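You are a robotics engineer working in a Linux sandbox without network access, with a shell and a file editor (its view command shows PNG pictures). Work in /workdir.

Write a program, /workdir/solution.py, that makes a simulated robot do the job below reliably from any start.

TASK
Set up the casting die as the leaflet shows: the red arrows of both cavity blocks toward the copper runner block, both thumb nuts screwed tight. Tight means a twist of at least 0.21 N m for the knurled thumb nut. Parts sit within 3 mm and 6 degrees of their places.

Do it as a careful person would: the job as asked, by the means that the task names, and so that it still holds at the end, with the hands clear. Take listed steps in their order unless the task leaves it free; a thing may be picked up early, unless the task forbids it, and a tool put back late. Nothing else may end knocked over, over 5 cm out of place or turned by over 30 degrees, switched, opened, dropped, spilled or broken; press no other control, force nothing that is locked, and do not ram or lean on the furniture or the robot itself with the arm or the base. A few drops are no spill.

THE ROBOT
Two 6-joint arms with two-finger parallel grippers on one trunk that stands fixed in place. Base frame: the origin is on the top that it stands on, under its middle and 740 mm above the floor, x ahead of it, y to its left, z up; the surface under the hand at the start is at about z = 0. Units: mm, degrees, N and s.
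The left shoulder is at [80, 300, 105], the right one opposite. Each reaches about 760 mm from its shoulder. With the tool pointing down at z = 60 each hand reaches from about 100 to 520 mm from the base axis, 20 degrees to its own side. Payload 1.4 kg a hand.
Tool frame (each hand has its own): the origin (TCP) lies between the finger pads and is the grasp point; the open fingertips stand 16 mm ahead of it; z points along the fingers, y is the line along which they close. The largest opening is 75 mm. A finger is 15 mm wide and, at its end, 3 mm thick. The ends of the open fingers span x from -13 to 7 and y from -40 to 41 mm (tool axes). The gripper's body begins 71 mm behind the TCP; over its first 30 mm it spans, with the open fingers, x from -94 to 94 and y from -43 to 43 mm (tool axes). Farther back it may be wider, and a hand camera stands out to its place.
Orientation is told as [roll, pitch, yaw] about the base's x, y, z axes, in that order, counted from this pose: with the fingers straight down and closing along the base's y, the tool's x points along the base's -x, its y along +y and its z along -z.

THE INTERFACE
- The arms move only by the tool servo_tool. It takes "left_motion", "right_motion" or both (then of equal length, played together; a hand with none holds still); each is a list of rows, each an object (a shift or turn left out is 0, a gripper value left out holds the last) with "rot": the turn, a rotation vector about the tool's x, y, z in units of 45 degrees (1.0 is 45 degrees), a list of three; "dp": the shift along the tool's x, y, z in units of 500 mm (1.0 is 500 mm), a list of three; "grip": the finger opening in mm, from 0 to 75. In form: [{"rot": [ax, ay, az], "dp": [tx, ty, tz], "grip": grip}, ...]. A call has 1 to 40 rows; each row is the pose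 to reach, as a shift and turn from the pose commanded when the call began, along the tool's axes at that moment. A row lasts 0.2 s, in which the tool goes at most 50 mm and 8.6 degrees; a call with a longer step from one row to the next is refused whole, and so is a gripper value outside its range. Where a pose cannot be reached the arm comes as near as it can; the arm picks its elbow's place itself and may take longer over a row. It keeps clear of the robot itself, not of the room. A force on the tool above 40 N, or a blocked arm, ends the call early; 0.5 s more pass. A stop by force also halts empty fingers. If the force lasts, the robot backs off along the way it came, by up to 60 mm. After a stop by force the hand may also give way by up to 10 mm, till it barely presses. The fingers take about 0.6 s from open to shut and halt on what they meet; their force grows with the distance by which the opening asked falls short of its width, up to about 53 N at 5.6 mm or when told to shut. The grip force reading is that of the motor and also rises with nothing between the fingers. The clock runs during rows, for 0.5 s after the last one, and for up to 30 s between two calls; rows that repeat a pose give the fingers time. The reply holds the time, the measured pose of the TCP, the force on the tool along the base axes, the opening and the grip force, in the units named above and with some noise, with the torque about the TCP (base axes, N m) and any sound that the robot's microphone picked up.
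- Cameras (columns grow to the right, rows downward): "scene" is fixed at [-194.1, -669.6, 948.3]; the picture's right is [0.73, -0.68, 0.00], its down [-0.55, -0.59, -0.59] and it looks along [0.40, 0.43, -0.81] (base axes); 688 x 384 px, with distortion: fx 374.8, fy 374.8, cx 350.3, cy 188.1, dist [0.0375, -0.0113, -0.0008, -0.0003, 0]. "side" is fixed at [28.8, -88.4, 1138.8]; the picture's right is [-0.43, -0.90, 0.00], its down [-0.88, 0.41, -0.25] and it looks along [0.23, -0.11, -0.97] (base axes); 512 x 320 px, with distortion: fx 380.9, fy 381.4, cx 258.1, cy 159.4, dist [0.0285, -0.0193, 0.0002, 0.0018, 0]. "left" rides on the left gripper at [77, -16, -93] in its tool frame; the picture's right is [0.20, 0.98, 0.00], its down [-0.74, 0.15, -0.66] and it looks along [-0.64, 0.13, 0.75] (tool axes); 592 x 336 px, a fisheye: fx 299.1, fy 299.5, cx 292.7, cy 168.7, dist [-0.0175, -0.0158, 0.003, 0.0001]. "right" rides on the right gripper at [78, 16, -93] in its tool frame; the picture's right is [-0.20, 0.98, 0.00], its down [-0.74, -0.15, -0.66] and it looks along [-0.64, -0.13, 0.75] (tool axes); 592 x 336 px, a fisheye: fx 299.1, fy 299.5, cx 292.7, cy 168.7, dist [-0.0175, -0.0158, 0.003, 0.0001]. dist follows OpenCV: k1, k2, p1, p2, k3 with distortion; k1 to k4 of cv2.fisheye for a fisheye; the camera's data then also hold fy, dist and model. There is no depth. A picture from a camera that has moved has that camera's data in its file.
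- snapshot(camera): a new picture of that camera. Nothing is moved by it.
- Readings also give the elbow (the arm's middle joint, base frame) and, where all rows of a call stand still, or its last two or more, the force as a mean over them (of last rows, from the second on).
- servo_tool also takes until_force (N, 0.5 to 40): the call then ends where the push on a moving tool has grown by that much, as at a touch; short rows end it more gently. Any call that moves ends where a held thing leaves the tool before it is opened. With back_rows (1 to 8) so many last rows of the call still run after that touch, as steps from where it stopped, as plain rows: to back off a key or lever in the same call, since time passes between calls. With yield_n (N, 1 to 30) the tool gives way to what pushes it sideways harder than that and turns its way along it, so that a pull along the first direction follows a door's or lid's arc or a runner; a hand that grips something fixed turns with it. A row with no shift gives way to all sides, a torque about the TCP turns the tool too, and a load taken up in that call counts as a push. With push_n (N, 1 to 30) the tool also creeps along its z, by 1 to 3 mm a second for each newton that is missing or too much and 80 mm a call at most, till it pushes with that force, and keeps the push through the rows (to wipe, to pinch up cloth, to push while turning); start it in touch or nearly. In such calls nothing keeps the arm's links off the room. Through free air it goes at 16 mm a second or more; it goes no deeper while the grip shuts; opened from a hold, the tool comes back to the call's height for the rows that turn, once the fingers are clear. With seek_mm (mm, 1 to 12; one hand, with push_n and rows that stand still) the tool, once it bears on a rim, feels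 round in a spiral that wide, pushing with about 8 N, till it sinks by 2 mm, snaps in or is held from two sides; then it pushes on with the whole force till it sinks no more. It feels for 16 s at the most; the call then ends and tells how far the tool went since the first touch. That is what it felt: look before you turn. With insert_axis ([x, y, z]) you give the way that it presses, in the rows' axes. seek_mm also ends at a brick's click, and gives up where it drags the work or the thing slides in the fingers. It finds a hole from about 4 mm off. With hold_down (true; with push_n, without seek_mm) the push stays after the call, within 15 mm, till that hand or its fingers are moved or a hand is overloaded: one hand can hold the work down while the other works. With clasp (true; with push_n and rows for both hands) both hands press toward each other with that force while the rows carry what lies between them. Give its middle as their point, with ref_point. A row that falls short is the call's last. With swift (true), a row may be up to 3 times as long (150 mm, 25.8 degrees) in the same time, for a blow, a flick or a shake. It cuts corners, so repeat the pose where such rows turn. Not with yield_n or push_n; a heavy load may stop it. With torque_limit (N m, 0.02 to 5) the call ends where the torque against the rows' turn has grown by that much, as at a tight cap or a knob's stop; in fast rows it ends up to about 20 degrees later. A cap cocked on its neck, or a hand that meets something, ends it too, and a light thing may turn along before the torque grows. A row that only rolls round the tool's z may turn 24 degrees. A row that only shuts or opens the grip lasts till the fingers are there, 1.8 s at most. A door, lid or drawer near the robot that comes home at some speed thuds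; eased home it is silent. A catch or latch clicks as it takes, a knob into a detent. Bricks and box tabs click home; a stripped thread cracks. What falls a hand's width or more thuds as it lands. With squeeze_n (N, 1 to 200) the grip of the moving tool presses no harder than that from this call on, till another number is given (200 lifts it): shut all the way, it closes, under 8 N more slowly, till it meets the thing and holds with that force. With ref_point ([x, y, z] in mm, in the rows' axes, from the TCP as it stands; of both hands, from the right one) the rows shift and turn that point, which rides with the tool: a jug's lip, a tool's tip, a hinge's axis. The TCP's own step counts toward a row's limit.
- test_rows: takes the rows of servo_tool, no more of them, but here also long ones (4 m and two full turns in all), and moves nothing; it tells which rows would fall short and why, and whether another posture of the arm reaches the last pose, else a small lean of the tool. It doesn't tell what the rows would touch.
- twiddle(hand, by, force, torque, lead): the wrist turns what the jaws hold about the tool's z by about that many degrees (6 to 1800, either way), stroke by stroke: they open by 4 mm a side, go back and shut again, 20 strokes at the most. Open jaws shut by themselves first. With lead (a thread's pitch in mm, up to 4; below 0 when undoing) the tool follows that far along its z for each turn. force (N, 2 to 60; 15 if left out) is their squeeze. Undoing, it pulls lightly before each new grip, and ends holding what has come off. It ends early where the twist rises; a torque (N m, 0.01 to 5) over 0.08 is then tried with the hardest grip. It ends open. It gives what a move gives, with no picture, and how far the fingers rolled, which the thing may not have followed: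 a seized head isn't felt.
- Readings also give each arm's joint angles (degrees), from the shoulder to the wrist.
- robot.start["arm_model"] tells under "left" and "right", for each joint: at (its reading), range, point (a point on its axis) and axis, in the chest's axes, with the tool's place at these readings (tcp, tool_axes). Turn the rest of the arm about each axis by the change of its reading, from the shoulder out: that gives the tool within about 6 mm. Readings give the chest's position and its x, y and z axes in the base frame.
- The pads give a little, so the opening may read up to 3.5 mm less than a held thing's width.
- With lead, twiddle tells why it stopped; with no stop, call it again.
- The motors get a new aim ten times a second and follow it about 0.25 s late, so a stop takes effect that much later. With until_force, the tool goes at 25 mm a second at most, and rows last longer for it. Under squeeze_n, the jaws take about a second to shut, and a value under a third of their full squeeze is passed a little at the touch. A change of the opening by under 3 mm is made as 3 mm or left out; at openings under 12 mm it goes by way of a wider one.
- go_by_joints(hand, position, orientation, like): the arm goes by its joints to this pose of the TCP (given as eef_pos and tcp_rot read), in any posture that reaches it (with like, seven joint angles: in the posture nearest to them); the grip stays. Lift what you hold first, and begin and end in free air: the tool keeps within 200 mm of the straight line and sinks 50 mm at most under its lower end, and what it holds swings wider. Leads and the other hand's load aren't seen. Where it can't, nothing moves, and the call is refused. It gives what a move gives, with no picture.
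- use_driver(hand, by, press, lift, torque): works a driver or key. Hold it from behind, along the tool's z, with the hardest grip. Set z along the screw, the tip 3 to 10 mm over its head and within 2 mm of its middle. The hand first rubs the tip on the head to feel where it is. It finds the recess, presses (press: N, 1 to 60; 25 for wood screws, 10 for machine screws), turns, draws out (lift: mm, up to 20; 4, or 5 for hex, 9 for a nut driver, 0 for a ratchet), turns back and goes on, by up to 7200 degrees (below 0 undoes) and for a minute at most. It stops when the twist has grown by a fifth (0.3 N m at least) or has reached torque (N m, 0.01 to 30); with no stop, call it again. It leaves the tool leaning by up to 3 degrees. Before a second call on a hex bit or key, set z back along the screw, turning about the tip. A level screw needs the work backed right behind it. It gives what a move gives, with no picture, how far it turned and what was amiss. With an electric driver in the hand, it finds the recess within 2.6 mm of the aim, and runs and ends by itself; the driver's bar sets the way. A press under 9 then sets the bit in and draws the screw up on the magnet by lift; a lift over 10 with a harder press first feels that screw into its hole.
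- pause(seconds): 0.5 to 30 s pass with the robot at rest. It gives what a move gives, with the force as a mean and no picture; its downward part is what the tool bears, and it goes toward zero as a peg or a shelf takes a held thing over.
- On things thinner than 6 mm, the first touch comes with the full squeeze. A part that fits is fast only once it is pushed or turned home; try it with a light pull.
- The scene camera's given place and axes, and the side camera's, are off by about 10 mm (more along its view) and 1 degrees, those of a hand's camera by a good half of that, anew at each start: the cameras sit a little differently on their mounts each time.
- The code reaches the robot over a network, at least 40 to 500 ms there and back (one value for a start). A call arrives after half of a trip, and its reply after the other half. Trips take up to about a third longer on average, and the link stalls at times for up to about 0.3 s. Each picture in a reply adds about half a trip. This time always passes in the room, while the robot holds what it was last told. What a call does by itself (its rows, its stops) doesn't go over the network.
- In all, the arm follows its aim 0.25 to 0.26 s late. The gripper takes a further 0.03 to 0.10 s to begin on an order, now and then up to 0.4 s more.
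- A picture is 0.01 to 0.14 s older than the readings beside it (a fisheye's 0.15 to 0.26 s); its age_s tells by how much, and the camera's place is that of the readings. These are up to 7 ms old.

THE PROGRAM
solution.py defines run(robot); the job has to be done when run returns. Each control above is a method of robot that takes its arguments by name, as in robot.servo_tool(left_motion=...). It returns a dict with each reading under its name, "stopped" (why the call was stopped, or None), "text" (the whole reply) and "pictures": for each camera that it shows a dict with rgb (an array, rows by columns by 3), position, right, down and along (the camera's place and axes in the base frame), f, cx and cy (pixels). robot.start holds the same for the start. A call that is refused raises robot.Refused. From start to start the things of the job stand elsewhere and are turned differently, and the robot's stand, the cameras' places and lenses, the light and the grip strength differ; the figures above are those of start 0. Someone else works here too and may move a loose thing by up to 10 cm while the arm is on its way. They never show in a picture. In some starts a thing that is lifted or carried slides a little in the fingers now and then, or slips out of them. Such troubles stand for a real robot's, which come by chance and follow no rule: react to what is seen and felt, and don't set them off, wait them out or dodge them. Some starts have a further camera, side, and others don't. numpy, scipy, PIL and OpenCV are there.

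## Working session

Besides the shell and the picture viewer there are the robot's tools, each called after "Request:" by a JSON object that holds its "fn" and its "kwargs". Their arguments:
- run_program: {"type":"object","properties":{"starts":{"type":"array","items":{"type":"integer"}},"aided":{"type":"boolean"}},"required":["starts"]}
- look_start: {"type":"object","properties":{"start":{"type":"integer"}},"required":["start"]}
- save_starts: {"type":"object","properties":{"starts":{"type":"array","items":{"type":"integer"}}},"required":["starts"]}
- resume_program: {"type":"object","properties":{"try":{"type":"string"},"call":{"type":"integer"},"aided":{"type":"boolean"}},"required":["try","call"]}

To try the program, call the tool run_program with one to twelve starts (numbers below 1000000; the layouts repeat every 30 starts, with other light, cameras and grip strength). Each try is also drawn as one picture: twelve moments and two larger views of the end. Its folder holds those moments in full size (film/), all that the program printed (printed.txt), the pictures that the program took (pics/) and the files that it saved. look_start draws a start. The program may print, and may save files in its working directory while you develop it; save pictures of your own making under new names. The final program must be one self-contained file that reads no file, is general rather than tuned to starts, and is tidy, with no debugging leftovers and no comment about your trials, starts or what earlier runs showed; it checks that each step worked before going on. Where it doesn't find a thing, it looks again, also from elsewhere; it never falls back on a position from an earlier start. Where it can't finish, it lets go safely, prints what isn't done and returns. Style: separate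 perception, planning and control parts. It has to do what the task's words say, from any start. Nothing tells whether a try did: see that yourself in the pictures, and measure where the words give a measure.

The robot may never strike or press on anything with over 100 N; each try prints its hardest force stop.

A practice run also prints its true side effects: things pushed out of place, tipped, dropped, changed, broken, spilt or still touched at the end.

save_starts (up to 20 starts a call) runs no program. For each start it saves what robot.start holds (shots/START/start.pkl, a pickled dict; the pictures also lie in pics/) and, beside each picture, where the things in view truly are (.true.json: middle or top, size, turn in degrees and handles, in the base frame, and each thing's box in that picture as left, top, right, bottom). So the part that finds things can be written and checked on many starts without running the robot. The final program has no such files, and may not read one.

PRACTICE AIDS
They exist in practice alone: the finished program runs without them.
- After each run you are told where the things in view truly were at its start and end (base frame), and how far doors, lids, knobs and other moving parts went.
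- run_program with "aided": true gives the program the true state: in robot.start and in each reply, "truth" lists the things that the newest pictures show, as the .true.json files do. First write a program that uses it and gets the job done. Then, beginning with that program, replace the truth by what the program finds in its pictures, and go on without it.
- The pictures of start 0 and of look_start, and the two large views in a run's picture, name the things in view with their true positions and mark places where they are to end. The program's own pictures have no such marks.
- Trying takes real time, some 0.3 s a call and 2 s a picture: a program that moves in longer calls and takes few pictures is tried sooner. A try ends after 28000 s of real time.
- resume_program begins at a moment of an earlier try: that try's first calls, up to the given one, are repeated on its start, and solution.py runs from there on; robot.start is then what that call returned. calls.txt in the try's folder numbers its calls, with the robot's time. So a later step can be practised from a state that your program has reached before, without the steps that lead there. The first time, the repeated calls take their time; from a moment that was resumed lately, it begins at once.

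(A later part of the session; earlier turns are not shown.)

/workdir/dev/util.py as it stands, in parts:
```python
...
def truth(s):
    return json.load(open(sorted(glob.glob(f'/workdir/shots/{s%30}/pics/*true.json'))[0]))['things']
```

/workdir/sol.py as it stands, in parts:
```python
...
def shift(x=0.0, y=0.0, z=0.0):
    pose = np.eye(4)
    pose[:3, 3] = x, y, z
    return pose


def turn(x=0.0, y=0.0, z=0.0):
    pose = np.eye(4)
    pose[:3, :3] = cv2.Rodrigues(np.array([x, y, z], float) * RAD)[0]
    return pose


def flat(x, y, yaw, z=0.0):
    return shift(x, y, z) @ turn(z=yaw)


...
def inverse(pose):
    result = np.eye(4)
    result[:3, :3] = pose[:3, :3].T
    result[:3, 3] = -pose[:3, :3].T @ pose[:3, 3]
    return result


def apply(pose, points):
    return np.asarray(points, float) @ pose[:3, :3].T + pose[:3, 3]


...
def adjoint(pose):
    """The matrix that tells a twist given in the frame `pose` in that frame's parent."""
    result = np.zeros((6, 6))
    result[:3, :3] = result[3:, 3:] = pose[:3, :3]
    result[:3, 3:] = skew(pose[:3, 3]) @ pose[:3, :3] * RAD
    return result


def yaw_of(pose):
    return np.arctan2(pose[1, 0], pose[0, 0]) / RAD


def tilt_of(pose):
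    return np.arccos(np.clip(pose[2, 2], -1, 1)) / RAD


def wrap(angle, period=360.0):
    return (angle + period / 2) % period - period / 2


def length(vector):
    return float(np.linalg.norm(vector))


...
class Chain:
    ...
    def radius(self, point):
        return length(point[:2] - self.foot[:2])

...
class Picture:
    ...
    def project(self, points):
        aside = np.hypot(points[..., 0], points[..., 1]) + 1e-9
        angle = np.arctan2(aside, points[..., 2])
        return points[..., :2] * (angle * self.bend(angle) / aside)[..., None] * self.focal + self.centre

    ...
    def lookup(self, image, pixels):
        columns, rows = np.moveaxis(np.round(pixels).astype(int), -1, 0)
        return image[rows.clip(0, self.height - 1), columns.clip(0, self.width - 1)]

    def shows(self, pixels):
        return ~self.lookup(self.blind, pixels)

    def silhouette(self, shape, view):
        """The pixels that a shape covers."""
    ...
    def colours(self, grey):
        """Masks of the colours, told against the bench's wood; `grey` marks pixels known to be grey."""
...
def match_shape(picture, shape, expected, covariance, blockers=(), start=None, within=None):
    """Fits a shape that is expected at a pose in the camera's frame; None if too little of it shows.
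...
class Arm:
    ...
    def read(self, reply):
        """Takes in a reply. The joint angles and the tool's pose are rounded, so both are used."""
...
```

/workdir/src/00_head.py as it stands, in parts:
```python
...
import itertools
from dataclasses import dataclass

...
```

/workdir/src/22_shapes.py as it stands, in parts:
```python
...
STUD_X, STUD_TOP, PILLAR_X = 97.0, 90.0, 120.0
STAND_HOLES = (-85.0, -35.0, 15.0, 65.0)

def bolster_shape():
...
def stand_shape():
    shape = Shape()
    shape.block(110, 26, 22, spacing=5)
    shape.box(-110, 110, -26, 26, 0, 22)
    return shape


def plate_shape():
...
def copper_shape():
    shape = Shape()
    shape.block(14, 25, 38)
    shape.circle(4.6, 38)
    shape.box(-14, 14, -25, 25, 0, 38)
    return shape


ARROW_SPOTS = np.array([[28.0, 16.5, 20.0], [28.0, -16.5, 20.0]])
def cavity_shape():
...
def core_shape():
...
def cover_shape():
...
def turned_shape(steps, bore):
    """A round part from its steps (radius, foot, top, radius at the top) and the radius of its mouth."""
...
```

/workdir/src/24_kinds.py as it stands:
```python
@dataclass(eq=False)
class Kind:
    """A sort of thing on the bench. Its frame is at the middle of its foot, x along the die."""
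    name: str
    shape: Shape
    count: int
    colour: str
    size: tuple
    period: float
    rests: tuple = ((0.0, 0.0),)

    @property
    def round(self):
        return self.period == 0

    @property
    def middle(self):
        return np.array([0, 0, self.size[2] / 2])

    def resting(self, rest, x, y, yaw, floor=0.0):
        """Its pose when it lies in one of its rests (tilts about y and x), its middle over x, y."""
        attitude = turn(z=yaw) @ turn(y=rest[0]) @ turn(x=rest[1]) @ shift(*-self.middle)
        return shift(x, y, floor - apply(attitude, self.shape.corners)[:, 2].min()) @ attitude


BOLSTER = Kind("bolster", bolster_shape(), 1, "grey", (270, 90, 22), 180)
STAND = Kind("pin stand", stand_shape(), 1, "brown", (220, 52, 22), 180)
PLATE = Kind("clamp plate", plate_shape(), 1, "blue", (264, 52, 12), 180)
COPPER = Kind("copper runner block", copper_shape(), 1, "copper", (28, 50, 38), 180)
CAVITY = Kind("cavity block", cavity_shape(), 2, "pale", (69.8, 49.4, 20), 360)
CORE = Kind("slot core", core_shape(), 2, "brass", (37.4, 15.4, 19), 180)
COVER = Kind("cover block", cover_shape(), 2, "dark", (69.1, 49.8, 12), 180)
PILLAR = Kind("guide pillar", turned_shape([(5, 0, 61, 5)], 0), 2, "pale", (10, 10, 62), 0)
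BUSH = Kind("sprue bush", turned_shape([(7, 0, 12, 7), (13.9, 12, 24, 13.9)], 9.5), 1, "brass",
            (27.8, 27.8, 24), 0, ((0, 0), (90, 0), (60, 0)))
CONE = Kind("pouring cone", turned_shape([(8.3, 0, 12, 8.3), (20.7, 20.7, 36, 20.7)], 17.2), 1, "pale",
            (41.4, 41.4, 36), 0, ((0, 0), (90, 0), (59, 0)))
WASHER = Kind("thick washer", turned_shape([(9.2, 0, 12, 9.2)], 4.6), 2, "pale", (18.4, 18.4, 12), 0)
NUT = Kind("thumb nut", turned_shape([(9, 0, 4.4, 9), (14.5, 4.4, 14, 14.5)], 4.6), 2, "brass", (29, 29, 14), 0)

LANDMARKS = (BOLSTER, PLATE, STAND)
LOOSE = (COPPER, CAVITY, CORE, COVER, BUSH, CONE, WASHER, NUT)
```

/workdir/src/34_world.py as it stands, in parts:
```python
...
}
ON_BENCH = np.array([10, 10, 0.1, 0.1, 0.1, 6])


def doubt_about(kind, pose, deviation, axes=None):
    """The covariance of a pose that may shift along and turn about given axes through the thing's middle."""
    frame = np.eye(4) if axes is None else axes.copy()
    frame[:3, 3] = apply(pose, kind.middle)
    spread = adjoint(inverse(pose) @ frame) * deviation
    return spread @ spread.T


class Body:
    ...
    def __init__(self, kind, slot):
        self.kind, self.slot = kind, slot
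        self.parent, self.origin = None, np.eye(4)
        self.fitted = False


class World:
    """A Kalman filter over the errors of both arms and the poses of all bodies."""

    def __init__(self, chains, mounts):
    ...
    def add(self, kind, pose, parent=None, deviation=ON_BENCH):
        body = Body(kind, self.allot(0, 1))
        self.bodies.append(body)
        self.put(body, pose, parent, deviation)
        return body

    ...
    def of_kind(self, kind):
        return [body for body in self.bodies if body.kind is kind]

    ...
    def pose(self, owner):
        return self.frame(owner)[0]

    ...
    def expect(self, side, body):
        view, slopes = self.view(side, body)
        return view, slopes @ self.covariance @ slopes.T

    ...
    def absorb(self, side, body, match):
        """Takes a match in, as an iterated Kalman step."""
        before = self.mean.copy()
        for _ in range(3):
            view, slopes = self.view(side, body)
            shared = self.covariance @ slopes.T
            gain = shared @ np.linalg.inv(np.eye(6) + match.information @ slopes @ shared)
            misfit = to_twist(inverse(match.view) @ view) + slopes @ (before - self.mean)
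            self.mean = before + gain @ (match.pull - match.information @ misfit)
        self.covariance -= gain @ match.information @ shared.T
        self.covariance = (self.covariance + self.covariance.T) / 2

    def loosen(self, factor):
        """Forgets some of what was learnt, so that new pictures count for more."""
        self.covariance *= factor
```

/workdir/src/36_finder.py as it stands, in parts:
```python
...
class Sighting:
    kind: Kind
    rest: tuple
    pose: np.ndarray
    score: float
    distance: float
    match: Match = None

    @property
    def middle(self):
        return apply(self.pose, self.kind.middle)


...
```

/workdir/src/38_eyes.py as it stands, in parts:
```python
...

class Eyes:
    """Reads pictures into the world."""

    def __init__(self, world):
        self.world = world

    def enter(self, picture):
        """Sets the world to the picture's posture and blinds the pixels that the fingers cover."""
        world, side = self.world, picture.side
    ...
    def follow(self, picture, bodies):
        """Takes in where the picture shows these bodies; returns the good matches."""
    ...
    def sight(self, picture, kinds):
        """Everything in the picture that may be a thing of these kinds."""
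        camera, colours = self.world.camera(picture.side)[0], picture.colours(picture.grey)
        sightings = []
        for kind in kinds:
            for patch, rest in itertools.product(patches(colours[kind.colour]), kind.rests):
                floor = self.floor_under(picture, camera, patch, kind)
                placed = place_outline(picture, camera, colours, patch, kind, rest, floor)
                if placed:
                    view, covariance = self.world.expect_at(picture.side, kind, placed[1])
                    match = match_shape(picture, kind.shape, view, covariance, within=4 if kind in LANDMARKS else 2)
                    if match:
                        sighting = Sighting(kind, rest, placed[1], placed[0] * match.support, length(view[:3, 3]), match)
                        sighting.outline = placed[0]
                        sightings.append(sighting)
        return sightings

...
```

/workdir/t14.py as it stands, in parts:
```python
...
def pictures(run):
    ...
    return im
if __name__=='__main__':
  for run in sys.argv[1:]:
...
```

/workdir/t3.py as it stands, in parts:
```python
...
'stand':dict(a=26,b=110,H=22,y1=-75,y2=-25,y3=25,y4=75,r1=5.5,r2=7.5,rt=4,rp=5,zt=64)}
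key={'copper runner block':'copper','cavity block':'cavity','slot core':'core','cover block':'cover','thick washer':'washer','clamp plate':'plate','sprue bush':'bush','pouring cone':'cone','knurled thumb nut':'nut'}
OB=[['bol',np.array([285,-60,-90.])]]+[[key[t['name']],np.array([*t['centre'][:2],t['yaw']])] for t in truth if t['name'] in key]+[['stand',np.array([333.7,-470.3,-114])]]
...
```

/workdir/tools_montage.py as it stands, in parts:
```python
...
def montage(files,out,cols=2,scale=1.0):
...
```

```bash
cd /workdir; python3 - <<'E'
s=open('src/24_kinds.py').read()
a=s.index('@dataclass');b=s.index('    @property')
s=s[:a]+'''@dataclass(eq=False)
class Kind:
    """A sort of thing on the bench. Its frame is at the middle of its foot, x along the die."""
    name: str
    shape: Shape
    count: int
    colour: str
    size: tuple
    period: float                # the turn about z after which it looks the same; 0 if it is round
    grip_height: float = 0.0     # where the pads take it, above its foot
    bite: float = 0.0            # how far the fingertips reach past that point
    closings: tuple = (0,)       # the turns of the hand in which it can be taken; 0 closes along its y
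    rests: tuple = ((0, 0),)     # the tilts about y and x in which it may lie

'''+s[b:]
a=s.index('BOLSTER = ');b=s.index('LANDMARKS')
s=s[:a]+'''BOLSTER = Kind("bolster", bolster_shape(), 1, "grey", (270, 90, 22), 180)
STAND = Kind("pin stand", stand_shape(), 1, "brown", (220, 52, 22), 180)
PLATE = Kind("clamp plate", plate_shape(), 1, "blue", (264, 52, 12), 180, 7.5, 4.5)
COPPER = Kind("copper runner block", copper_shape(), 1, "copper", (28, 50, 38), 180, 29, 9, (0, 90))
CAVITY = Kind("cavity block", cavity_shape(), 2, "pale", (69.8, 49.4, 20), 360, 14.5, 5, (0, 180))
CORE = Kind("slot core", core_shape(), 2, "brass", (37.4, 15.4, 19), 180, 13.5, 4, (0, 90))
COVER = Kind("cover block", cover_shape(), 2, "dark", (69.1, 49.8, 12), 180, 7.5, 4)
PILLAR = Kind("guide pillar", turned_shape([(5, 0, 61, 5)], 0), 2, "pale", (10, 10, 62), 0, 52, 8)
BUSH = Kind("sprue bush", turned_shape([(7, 0, 12, 7), (13.9, 12, 24, 13.9)], 9.5), 1, "brass",
            (27.8, 27.8, 24), 0, 18.5, 3.5, rests=((0, 0), (90, 0), (60, 0)))
CONE = Kind("pouring cone", turned_shape([(8.3, 0, 12, 8.3), (20.7, 20.7, 36, 20.7)], 17.2), 1, "pale",
            (41.4, 41.4, 36), 0, 29, 7, rests=((0, 0), (90, 0), (59, 0)))
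WASHER = Kind("thick washer", turned_shape([(9.2, 0, 12, 9.2)], 4.6), 2, "pale", (18.4, 18.4, 12), 0, 7.5, 4)
NUT = Kind("thumb nut", turned_shape([(9, 0, 4.4, 9), (14.5, 4.4, 14, 14.5)], 4.6), 2, "brass",
           (29, 29, 14), 0, 9, 5.5)

'''+s[b:]
s=s.replace('''    def resting(self''','''    def equivalents(self, pose):
        """The poses that look the same as this one."""
        return [pose @ turn(z=angle) for angle in np.arange(0, 360, self.period or 15)]

    def resting(self''')
open('src/24_kinds.py','w').write(s)
s=open('src/38_eyes.py').read()
s=s.replace('''                        sighting = Sighting(kind, rest, placed[1], placed[0] * match.support, length(view[:3, 3]), match)
                        sighting.outline = placed[0]
                        sightings.append(sighting)
''','''                        sightings.append(Sighting(kind, rest, placed[1], placed[0] * match.support, picture, match))
''')
s+='''
    def take_landmarks(self, picture):
        """Starts following the big things that the picture shows; they also reveal the arm's errors."""
        world = self.world
        self.follow(picture, [body for body in world.bodies if body.kind in LANDMARKS and body.known_to(picture.side)])
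        wanted = [kind for kind in LANDMARKS if not any(body.known_to(picture.side) for body in world.of_kind(kind))]
        for sighting in sorted(self.sight(picture, wanted), key=lambda sighting: -sighting.score):
            if sighting.kind in wanted and sighting.match.support > 0.55 and sighting.match.seen > 0.55:
                wanted.remove(sighting.kind)
                body = (world.of_kind(sighting.kind) or [world.add(sighting.kind, sighting.pose)])[0]
                self.confirm(body, sighting)

    def confirm(self, body, sighting):
        """Takes a sighting in as one of this body, which may be followed half a turn round."""
        match = sighting.match
        if not body.kind.round and abs(wrap(yaw_of(sighting.pose) - yaw_of(self.world.pose(body)))) > 90:
            flip = adjoint(turn(z=180))
            match = replace(match, view=match.view @ turn(z=180), information=flip.T @ match.information @ flip,
                            pull=flip.T @ match.pull)
        self.world.absorb(sighting.picture.side, body, match)

    def take_loose(self, pictures, kinds):
        """Adds the missing bodies of these kinds that the pictures show best."""
        world, sightings = self.world, []
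        for picture in pictures:
            self.enter(picture)
            sightings += [sighting for sighting in self.sight(picture, kinds) if not self.on_robot(sighting.middle)]
        for sighting, backing in sorted(backed(sightings), key=lambda pair: -pair[1]):
            if backing > 0.42 and len(world.of_kind(sighting.kind)) < sighting.kind.count and self.vacant(sighting):
                self.enter(sighting.picture)
                self.confirm(world.add(sighting.kind, sighting.pose), sighting)

    def on_robot(self, point):
        return length(point[:2]) < 55 or any(chain.radius(point) < 55 for chain in self.world.chains.values())

    def vacant(self, sighting, but=None):
        """Whether no followed body is where this thing was sighted."""
        for body in self.world.bodies:
            local = apply(inverse(self.world.pose(body)), sighting.middle)
            room = 0 if body.kind is PLATE else min(sighting.kind.size[:2]) * 0.3
            if body is not but and ConvexHull(body.kind.shape.corners[:, :2]).equations.dot((*local[:2], 1)).max() < room \\
                    and local[2] < body.kind.size[2] + 2 + 3 * room:
                return False
        return True

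    def take_pillars(self, pictures):
        """Looks into each hole of the stand for the pillars that are still missing."""
        world = self.world
        for stand in world.of_kind(STAND):
            spots = [world.pose(stand) @ shift(x, 0, STAND_FLOOR) for x in STAND_HOLES]
            supports = [[] for _ in spots]
            for picture in pictures:
                self.enter(picture)
                view, covariance = world.expect(picture.side, stand)
                for x, support in zip(STAND_HOLES, supports):
                    spot = shift(x, 0, STAND_FLOOR)
                    carry = adjoint(inverse(spot))
                    doubt = carry @ covariance @ carry.T + doubt_about(PILLAR, spot, IN_STAND)
                    match = match_shape(picture, PILLAR.shape, view @ spot, doubt, [(STAND.shape, view)])
                    if match and match.seen > 0.5 and length(match.view[:3, 3]) < 420:
                        support.append(match.support)
            scores = [np.sum(support) / (len(support) + 0.3) for support in supports]
            for index in np.argsort(scores)[::-1]:
                taken = any(length((world.pose(body) - spots[index])[:3, 3]) < 20 for body in world.of_kind(PILLAR))
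                if scores[index] > 0.42 and not taken and len(world.of_kind(PILLAR)) < PILLAR.count:
                    world.add(PILLAR, spots[index], stand, IN_STAND)

    def arrows_ahead(self, picture, body):
        """Above 0 if a cavity block's red arrows are at the end where they are expected, below 0 if at the other."""
        view = self.world.view(picture.side, body)[0]
        redness = cv2.GaussianBlur(np.log((picture.rgb[..., 0] + 6) / (picture.rgb[..., 1] + 6)), (0, 0), 1.0)
        plain = np.median(picture.lookup(redness, picture.project(apply(view, CAVITY.shape.points * (0.8, 0.8, 0) + (0, 0, 20)))))
        vote = 0
        for end in (1, -1):
            pixels = picture.project(apply(view, ARROW_SPOTS * (end, 1, 1)))
            red = (picture.lookup(redness, pixels) - plain > 0.15)[picture.shows(pixels)]
            vote += end * (2 * red.sum() - len(red))
        return vote
'''
s=s.replace('''class Eyes:''','''def backed(sightings):
    """Each sighting with its score raised by the best two that agree with it from other pictures."""
    for sighting in sightings:
        others = sorted((other.score for other in sightings
                         if other.kind is sighting.kind and other.rest == sighting.rest and other.picture is not sighting.picture
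                         and length(other.middle - sighting.middle) < 9), reverse=True)
        yield sighting, sighting.score + 0.25 * sum(others[:2])


class Eyes:''')
open('src/38_eyes.py','w').write(s)
s=open('src/36_finder.py').read()
s=s.replace("    distance: float\n    match: Match = None\n","    picture: Picture\n    match: Match\n")
open('src/36_finder.py','w').write(s)
s=open('src/00_head.py').read()
s=s.replace("import dataclass","import dataclass, replace")
open('src/00_head.py','w').write(s)
s=open('src/22_shapes.py').read()
s=s.replace("STAND_HOLES = (-85.0, -35.0, 15.0, 65.0)","STAND_HOLES, STAND_FLOOR = (-85.0, -35.0, 35.0, 85.0), 4.0")
open('src/22_shapes.py','w').write(s)
s=open('src/34_world.py').read()
s=s.replace("        self.fitted = False\n","        self.fitted = False\n        self.seen_by = set()\n\n    def known_to(self, side):\n        return side in self.seen_by\n")
s=s.replace("ON_BENCH = np.array([10, 10, 0.1, 0.1, 0.1, 6])\n","ON_BENCH = np.array([10, 10, 0.1, 0.1, 0.1, 6])\nIN_STAND = np.array([0.7, 0.7, 0.3, 1.2, 1.2, 0.1])\n")
s=s.replace("        before = self.mean.copy()\n","        before = self.mean.copy()\n        body.seen_by.add(side)\n")
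open('src/34_world.py','w').write(s)
E
cat > src/39_bench.py <<'E'
class Bench:
    """A map of where the bench's wood shows, and of where something stands that is not followed."""

    CELL = 10.0

    def __init__(self):
        self.xs, self.ys = np.arange(-250, 850, self.CELL), np.arange(-1100, 1100, self.CELL)
        self.cells = np.stack(np.meshgrid(self.xs, self.ys, [0.0], indexing="ij"), axis=-1)[:, :, 0]
        self.wood = np.zeros(self.cells.shape[:2], bool)
        self.other = np.zeros_like(self.wood)
        self.heights = np.zeros(self.wood.shape)
        self.ahead, self.right, self.left = 450.0, -400.0, 400.0

    def take(self, picture, world):
        camera = inverse(world.camera(picture.side)[0])
        covered = picture.blind.astype(np.uint8)
        for body in world.bodies:
            view = camera @ world.pose(body)
            if view[2, 3] > 0.3 * length(view[:3, 3]):
                covered |= picture.silhouette(body.kind.shape, view)
        covered = cv2.dilate(covered, np.ones((7, 7))) > 0
        wood = cv2.medianBlur(picture.colours(picture.grey)["wood"].astype(np.uint8), 5) > 0
        points = apply(camera, self.cells)
        pixels = picture.project(points)
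        seen = (np.linalg.norm(points, axis=2) < 620) & ~picture.lookup(covered, pixels)
        self.wood |= seen & picture.lookup(wood, pixels)
        self.other |= seen & ~picture.lookup(wood, pixels)
        self.update(world)

    def update(self, world):
        top = cv2.morphologyEx(self.wood.astype(np.uint8), cv2.MORPH_OPEN, np.ones((3, 3))) > 0
        if top.any():
            x, y, _ = self.cells[top].T
            self.ahead, self.right, self.left = np.percentile(x, 99.5), min(np.percentile(y, 0.3), -400), max(np.percentile(y, 99.7), 400)
        clutter = self.other & ~self.wood
        for foot, reach in [(chain.foot, (60, 125)) for chain in world.chains.values()] + [(np.zeros(3), (70, 70))]:
            clutter &= np.any(np.abs(self.cells - foot)[..., :2] > reach, axis=2)
        clutter[self.xs < 100] = False
        clutter = cv2.morphologyEx(clutter.astype(np.uint8), cv2.MORPH_OPEN, np.ones((2, 2)))
        depth = cv2.distanceTransform(clutter, cv2.DIST_L2, 3) * self.CELL
        self.heights = np.where(clutter, np.minimum(10 + 2.2 * depth, 330), 0)

    def index(self, points):
        return tuple(np.round((points[..., axis] - values[0]) / self.CELL).astype(int).clip(0, len(values) - 1)
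                     for axis, values in enumerate((self.xs, self.ys)))

    def room(self, points):
        """How far points are from the walls behind and beside the bench, and from unknown things on it."""
        heights = self.heights[self.index(points)]
        over = np.where(heights > 0, points[:, 2] - heights, np.inf)
        return min(over.min(), self.ahead - points[:, 0].max() + 10, points[:, 1].min() - self.right + 10,
                   self.left - points[:, 1].max() + 10)

    def bare(self, radius):
        """The places round which the wood shows for so far."""
        wood = cv2.morphologyEx(self.wood.astype(np.uint8), cv2.MORPH_CLOSE, np.ones((2, 2)))
        return self.cells[cv2.distanceTransform(wood, cv2.DIST_L2, 3) * self.CELL > radius]
E
python3 build.py; cat > t15.py <<'E'
from t14 import *
NAME={'copper runner block':COPPER,'cavity block':CAVITY,'slot core':CORE,'cover block':COVER,'thick washer':WASHER,'guide pillar':PILLAR,'clamp plate':PLATE,'sprue bush':BUSH,'pouring cone':CONE,'knurled thumb nut':NUT,'die bolster':BOLSTER,'wooden pin stand':STAND}
def compare(W,start):
    T=[(NAME[t['name']],np.array(t['centre']),t) for t in truth(start)]
    pairs=[]
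    for k,c,t in T:
        bs=W.of_kind(k)
        if not bs: print('MISSING',k.name);continue
        b=min(bs,key=lambda b:length(apply(W.pose(b),k.middle)-c));pairs.append((b,c,t))
    A=np.array([apply(W.pose(b),b.kind.middle) for b,c,t in pairs]);B=np.array([c for b,c,t in pairs])
    from scipy.optimize import least_squares
    f=lambda x:(apply(flat(*x),A)-B)
    x=least_squares(lambda x:f(x)[:,:2].ravel(),np.zeros(3),loss='cauchy').x
    print('gauge',x,'rms',np.sqrt((f(x)**2).mean(0)),len(W.bodies))
    for (b,c,t),e in zip(pairs,f(x)):
        dy=wrap(yaw_of(W.pose(b))+x[2]-t['yaw'],b.kind.period) if b.kind.period else 0
        if length(e)>3 or abs(dy)>2.5 or abs(tilt_of(W.pose(b))-t['tilt'])>4: print('  OFF',b.kind.name,e,round(dy,1),round(tilt_of(W.pose(b))),t['tilt'])
if __name__=='__main__':
  ims=[]
  for run in sys.argv[1:]:
    W,E,P=pictures(run);print(run);t=time.time()
    P=P[:13][::-1]+P[13:][::-1]
    for p in P: E.enter(p);E.take_landmarks(p)
    W.loosen(4)
    for p in P: E.enter(p);E.follow(p,W.bodies)
    t1=time.time();E.take_loose(P,LOOSE);t2=time.time();E.take_pillars(P)
    B=Bench();votes={}
    for p in P:
        E.enter(p)
        for b in E.follow(p,W.bodies):
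            if b.kind is CAVITY: votes.setdefault(b,[]).append(int(E.arrows_ahead(p,b)))
        B.take(p,W)
    for b,v in votes.items():
        if sum(v)<0: b.origin=W.pose(b)@turn(z=180);W.mean[b.slot]=0
    print(t1-t,t2-t1,time.time()-t2,list(votes.values()),B.ahead,B.left,B.right)
    compare(W,int(run.split('start')[1]))
    im=np.dstack([B.other*80,B.wood*120,np.minimum(B.heights*2,255)]).astype(np.uint8)
    for b in W.bodies: im[B.index(apply(W.pose(b),b.kind.shape.points))]=255
    ims.append(im[::-1,::-1].copy())
  montage(ims,'v/f.png',2,4)
E
python3 t15.py 009_start0 009_start18 009_start10 009_start23 009_start12
```

```text
009_start0
1.258570909500122 12.951257705688477 1.5639429092407227 [[-4, -4, -4, -4, 0, -2], [-4, -4, -4, -4, -4]] 720.0 600.0 -850.0
gauge [10.15  2.67 -0.93] rms [12.27  0.38  0.18] 17
  OFF guide pillar [-49.07  -0.46   0.09] 0 1 0
009_start18
1.262613296508789 14.430788516998291 1.5958600044250488 [[4, 1, 4, 4, 2, 3, 1], [4, 3, 2, 4, 2, 0, 4]] 720.0 500.0 -950.0
gauge [-1.07  1.81 -1.89] rms [0.49 0.65 0.16] 18
009_start10
1.3573625087738037 14.945175647735596 1.5804762840270996 [[-2, -3, -3, -4, -2, -2, -4, -3], [4, 4, 2, 4, 1, 4]] 620.0 590.0 -850.0
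MISSING guide pillar
MISSING guide pillar
gauge [4.71 0.83 0.07] rms [0.47 0.38 0.18] 16
009_start23
1.7007040977478027 13.655176401138306 1.5990734100341797 [[-4, -4, -4, -4, -1], [4]] 680.0 740.0 -690.0
MISSING guide pillar
MISSING guide pillar
gauge [12.05  0.13 -0.02] rms [103.67  87.11   0.22] 16
  OFF slot core [ 386.39 -324.82   -0.5 ] 29.2 0 0
  OFF cavity block [-6.46 -9.73 -0.01] -0.2 0 0
  OFF slot core [ 1.39  7.18 -0.5 ] 0.2 0 0
  OFF cover block [24.89  4.13 -0.  ] 0.4 0 0
  OFF thick washer [-0.09 11.18 -0.  ] 0 0 0
  OFF clamp plate [ 0.83 13.31 -0.39] 0.2 1 0
  OFF sprue bush [20.48 10.87 -0.  ] 0 0 0
  OFF pouring cone [ 8.77 11.17  0.02] 0 0 0
  OFF thumb nut [-4.17  0.76 -0.01] 0 0 0
009_start12
1.283447027206421 12.576188802719116 1.624267578125 [[4, 4, 1, 4, 3, 4], [1, 4, 2, 4, 2]] 720.0 790.0 -650.0
gauge [ 0.39 -2.72  0.3 ] rms [11.95  3.94  0.18] 17
  OFF guide pillar [ 47.78 -15.7    0.18] 0 0 0
```

View /workdir/v/f.png

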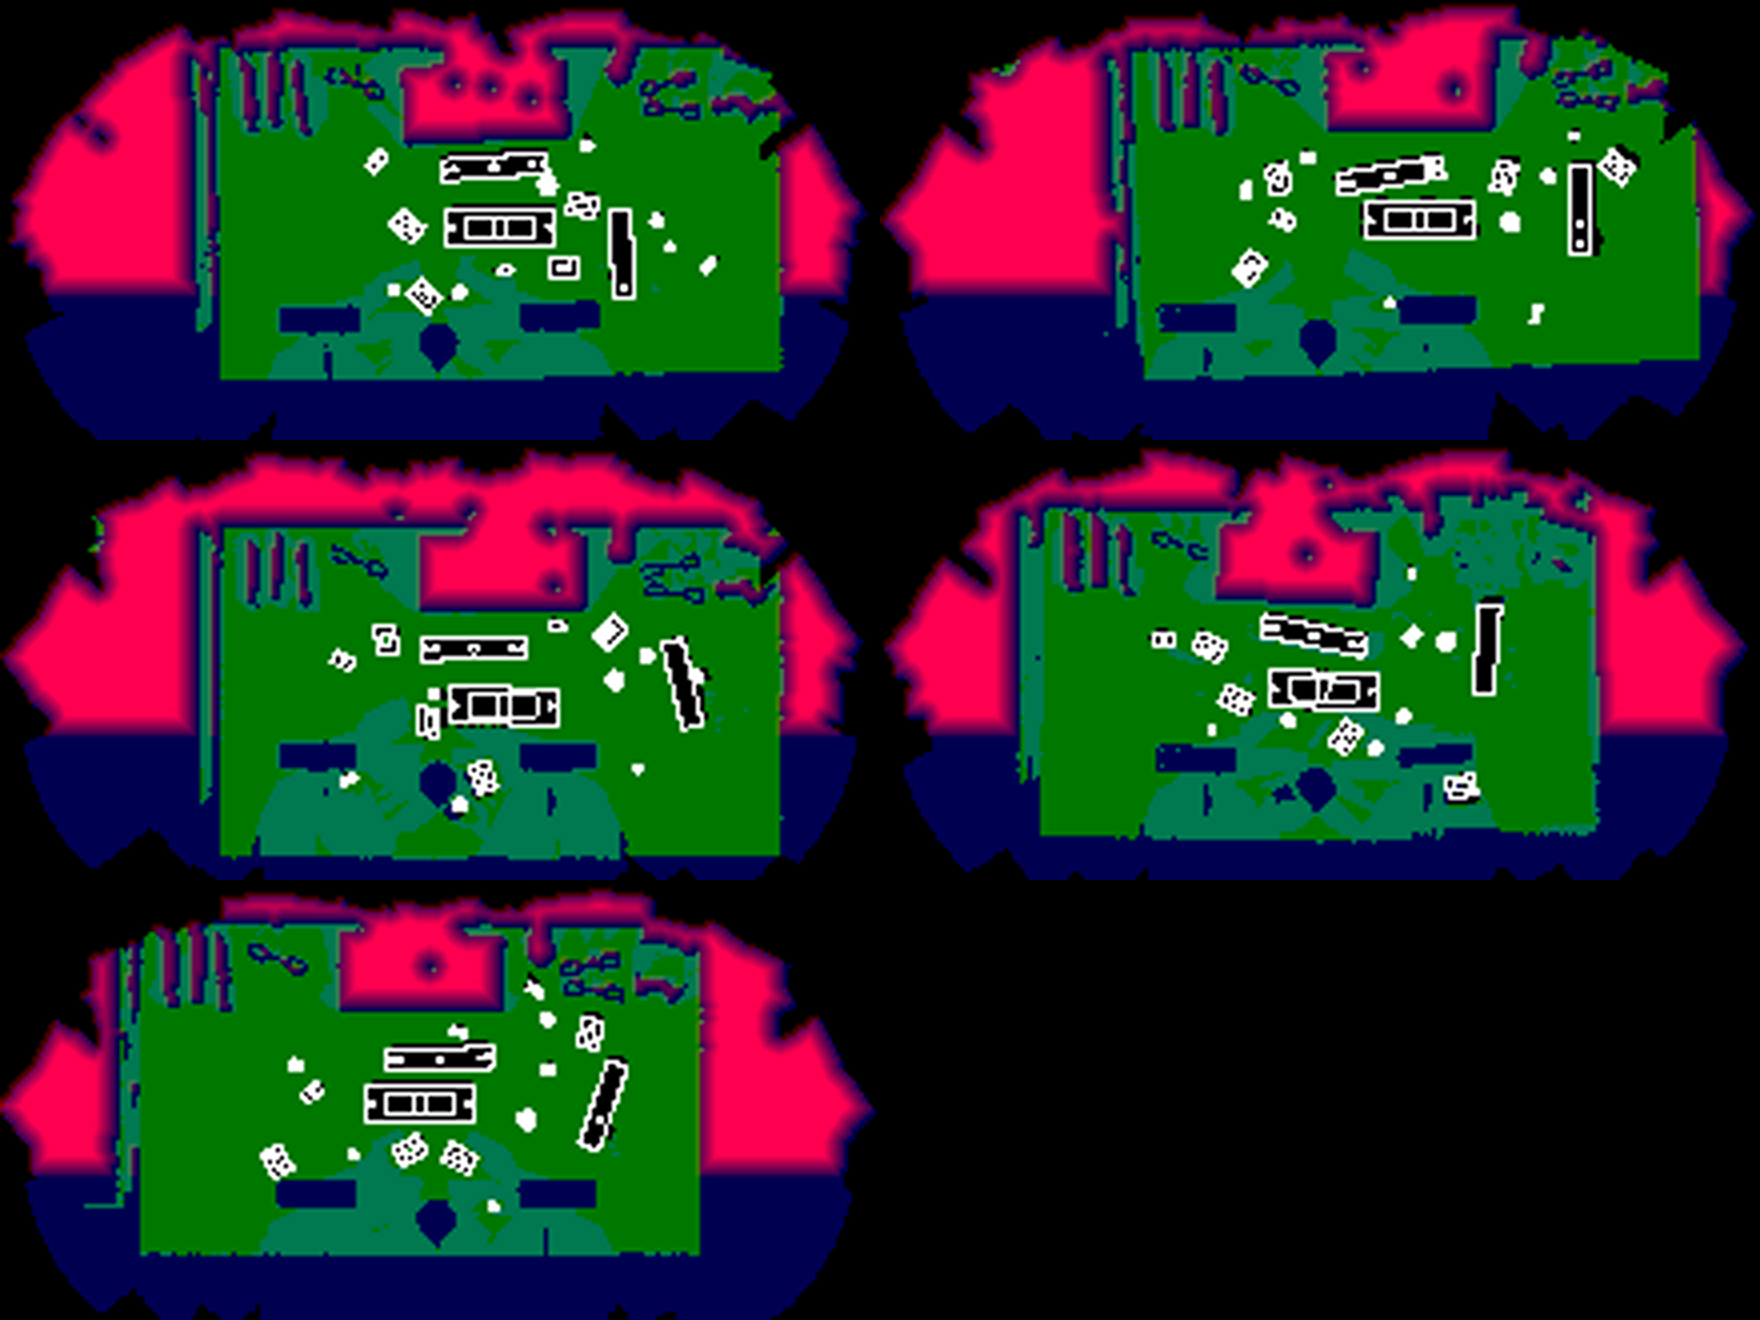

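```bash
cd /workdir && ls && wc -l src/* dev/* && cat build.py && cat src/00_head.py src/10_geometry.py src/20_chain.py
```

```text
__pycache__
build.py
bundle0.py
dev
geo0.py
kin0.py
lib0.py
lib1.py
pics
runs
shots
sol.py
solution.py
src
start0
t1.py
t10.py
t11.py
t12.py
t13.py
t14.py
t15.py
t16.py
t17.py
t2.py
t3.py
t4.py
t5.py
t6.py
t7.py
t8.py
t9.py
t_list.py
tools_montage.py
v
vis0.py
   19 src/00_head.py
   86 src/10_geometry.py
   74 src/20_chain.py
  206 src/22_shapes.py
   50 src/24_kinds.py
   92 src/30_picture.py
  122 src/32_match.py
  164 src/34_world.py
   71 src/36_finder.py
  174 src/38_eyes.py
   57 src/39_bench.py
   60 src/60_arm.py
   21 dev/rec.py
   10 dev/survey.py
   12 dev/util.py
 1218 total
import glob,sys
def build(out,extra=(),skip=()):
    parts=[open(f).read().strip('\n') for f in sorted(glob.glob('/workdir/src/*.py')) if not any(s in f for s in skip)]
    parts+=[open(f).read() for f in extra]
    open(out,'w').write('\n\n\n'.join(parts)+'\n')
if __name__=='__main__':
    build('/workdir/sol.py')
    if len(sys.argv)>1: build('/workdir/solution.py',[a for a in sys.argv[1:] if a!='final'])
"""Sets up the casting die as the leaflet shows, with two soft-jointed arms and their hand cameras.

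The file has these parts:
  geometry    poses and twists
  models      the shapes of the parts and of the hand, the arm's kinematics
  perception  finding things in pictures; one filter that holds their places and the arms' errors
  planning    grasps, free paths and places to put a part down
  control     moving the arms in spite of their friction, gripping, fitting and screwing
  job         the leaflet's steps, each one checked

Units are mm, degrees and N. Poses are 4 x 4 matrices; a twist is a shift and a rotation vector.
"""
import itertools
from dataclasses import dataclass, replace

import cv2
import numpy as np
from scipy.spatial import ConvexHull
from scipy.spatial.transform import Rotation
# ======================================================================================
# Geometry
# ======================================================================================

RAD = np.pi / 180
TOOL_DOWN = np.diag([-1.0, 1.0, -1.0, 1.0])


def shift(x=0.0, y=0.0, z=0.0):
    pose = np.eye(4)
    pose[:3, 3] = x, y, z
    return pose


def turn(x=0.0, y=0.0, z=0.0):
    pose = np.eye(4)
    pose[:3, :3] = cv2.Rodrigues(np.array([x, y, z], float) * RAD)[0]
    return pose


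def flat(x, y, yaw, z=0.0):
    return shift(x, y, z) @ turn(z=yaw)


def from_twist(twist):
    pose = turn(*twist[3:])
    pose[:3, 3] = twist[:3]
    return pose


def to_twist(pose):
    return np.concatenate([pose[:3, 3], Rotation.from_matrix(pose[:3, :3]).as_rotvec(degrees=True)])


def from_axes(position, axes):
    pose = shift(*position)
    pose[:3, :3] = Rotation.from_matrix(np.array(axes, float).T).as_matrix()
    return pose


def inverse(pose):
    result = np.eye(4)
    result[:3, :3] = pose[:3, :3].T
    result[:3, 3] = -pose[:3, :3].T @ pose[:3, 3]
    return result


def apply(pose, points):
    return np.asarray(points, float) @ pose[:3, :3].T + pose[:3, 3]


def skew(v):
    return np.array([[0, -v[2], v[1]], [v[2], 0, -v[0]], [-v[1], v[0], 0]])


def adjoint(pose):
    """The matrix that tells a twist given in the frame `pose` in that frame's parent."""
    result = np.zeros((6, 6))
    result[:3, :3] = result[3:, 3:] = pose[:3, :3]
    result[:3, 3:] = skew(pose[:3, 3]) @ pose[:3, :3] * RAD
    return result


def yaw_of(pose):
    return np.arctan2(pose[1, 0], pose[0, 0]) / RAD


def tilt_of(pose):
    return np.arccos(np.clip(pose[2, 2], -1, 1)) / RAD


def wrap(angle, period=360.0):
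    return (angle + period / 2) % period - period / 2


def length(vector):
    return float(np.linalg.norm(vector))


def heading(angle):
    return np.array([np.cos(angle * RAD), np.sin(angle * RAD)])


def tool_attitude(yaw, pitch):
    """The tool pointing down, then tipped about its closing line; below 0 it points ahead."""
    return turn(z=yaw) @ turn(y=pitch) @ TOOL_DOWN
# ======================================================================================
# Models: the arm
# ======================================================================================

MOVING_JOINTS = [0, 1, 3, 4, 5, 6]


class Chain:
    """An arm's nominal kinematics."""

    def __init__(self, start, side):
        model = start["arm_model"][side]
        chest = np.array([0.0, 0.0, start["chest position"][2]])
        self.rest = np.array(model["at"])[MOVING_JOINTS]
        self.limits = np.array(model["range"])[MOVING_JOINTS]
        self.points = np.array(model["point"])[MOVING_JOINTS] + chest
        axes = np.array(model["axis"])[MOVING_JOINTS]
        self.axes = axes / np.linalg.norm(axes, axis=1, keepdims=True)
        self.tool = from_axes(model["tcp"] + chest, model["tool_axes"])
        self.foot = np.append(self.points[0, :2], 0.0)
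        self.screws = np.hstack([np.cross(self.points, self.axes), self.axes])
        self.generators = np.zeros((6, 4, 4))
        for generator, screw in zip(self.generators, self.screws):
            generator[:3, :3], generator[:3, 3] = skew(screw[3:]), screw[:3]
        self.squares = self.generators @ self.generators

    def links(self, joints):
        """How far each link is displaced from where it is at the rest angles."""
        angles = ((joints - self.rest) * RAD)[:, None, None]
        steps = np.eye(4) + np.sin(angles) * self.generators + (1 - np.cos(angles)) * self.squares
        return np.array(list(itertools.accumulate(steps, np.matmul)))

    def pose(self, joints):
        return self.links(joints)[-1] @ self.tool

    def forward(self, joints):
        """The tool's pose, and the twist that a degree of each joint gives it (base frame)."""
        links = self.links(joints)
        axes = np.einsum("jab,jb->ja", links[:, :3, :3], self.axes)
        x, y, z = (np.einsum("jab,jb->ja", links[:, :3, :3], self.points) + links[:, :3, 3]).T
        u, v, w = axes.T
        moments = np.array([y * w - z * v, z * u - x * w, x * v - y * u])
        return links[-1] @ self.tool, np.vstack([moments * RAD, axes.T])

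    def bearing(self, point):
        return np.arctan2(point[1] - self.foot[1], point[0] - self.foot[0]) / RAD

    def radius(self, point):
        return length(point[:2] - self.foot[:2])

    def guess(self, target):
        bearing = self.bearing(target[:3, 3])
        roll = wrap(yaw_of(target @ turn(z=90)) - 90 - bearing)
        reach = self.radius(target[:3, 3]) - 250
        return np.array([bearing * self.axes[0, 2], 10 + reach / 5, 105 - reach / 4, 65, 90, roll * self.axes[5, 2]])

    def solve(self, target, seed=None, forward=None, margin=4.0):
        """The joint angles that bring the tool to `target`, or None."""
        joints = self.guess(target) if seed is None else np.array(seed, float)
        weights = np.array([1, 1, 1, 3, 3, 3.0])
        for _ in range(25):
            pose, twists = (forward or self.forward)(joints)
            error = to_twist(inverse(pose) @ target) * weights
            if np.abs(error).max() < 0.01:
                inside = (joints > self.limits[:, 0] + margin) & (joints < self.limits[:, 1] - margin)
                return joints if inside.all() else None
            jacobian = adjoint(inverse(pose)) @ twists * weights[:, None]
            step = np.linalg.solve(jacobian.T @ jacobian + 0.002 * np.eye(6), jacobian.T @ error)
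            joints = joints + step * min(1.0, 30 / np.abs(step).max())
        return None

    def polar(self, bearing, radius, height, roll=0.0, pitch=0.0):
        """A tool pose told from the arm's foot."""
        return shift(*(self.foot[:2] + radius * heading(bearing)), height) @ tool_attitude(bearing + roll, pitch)
```

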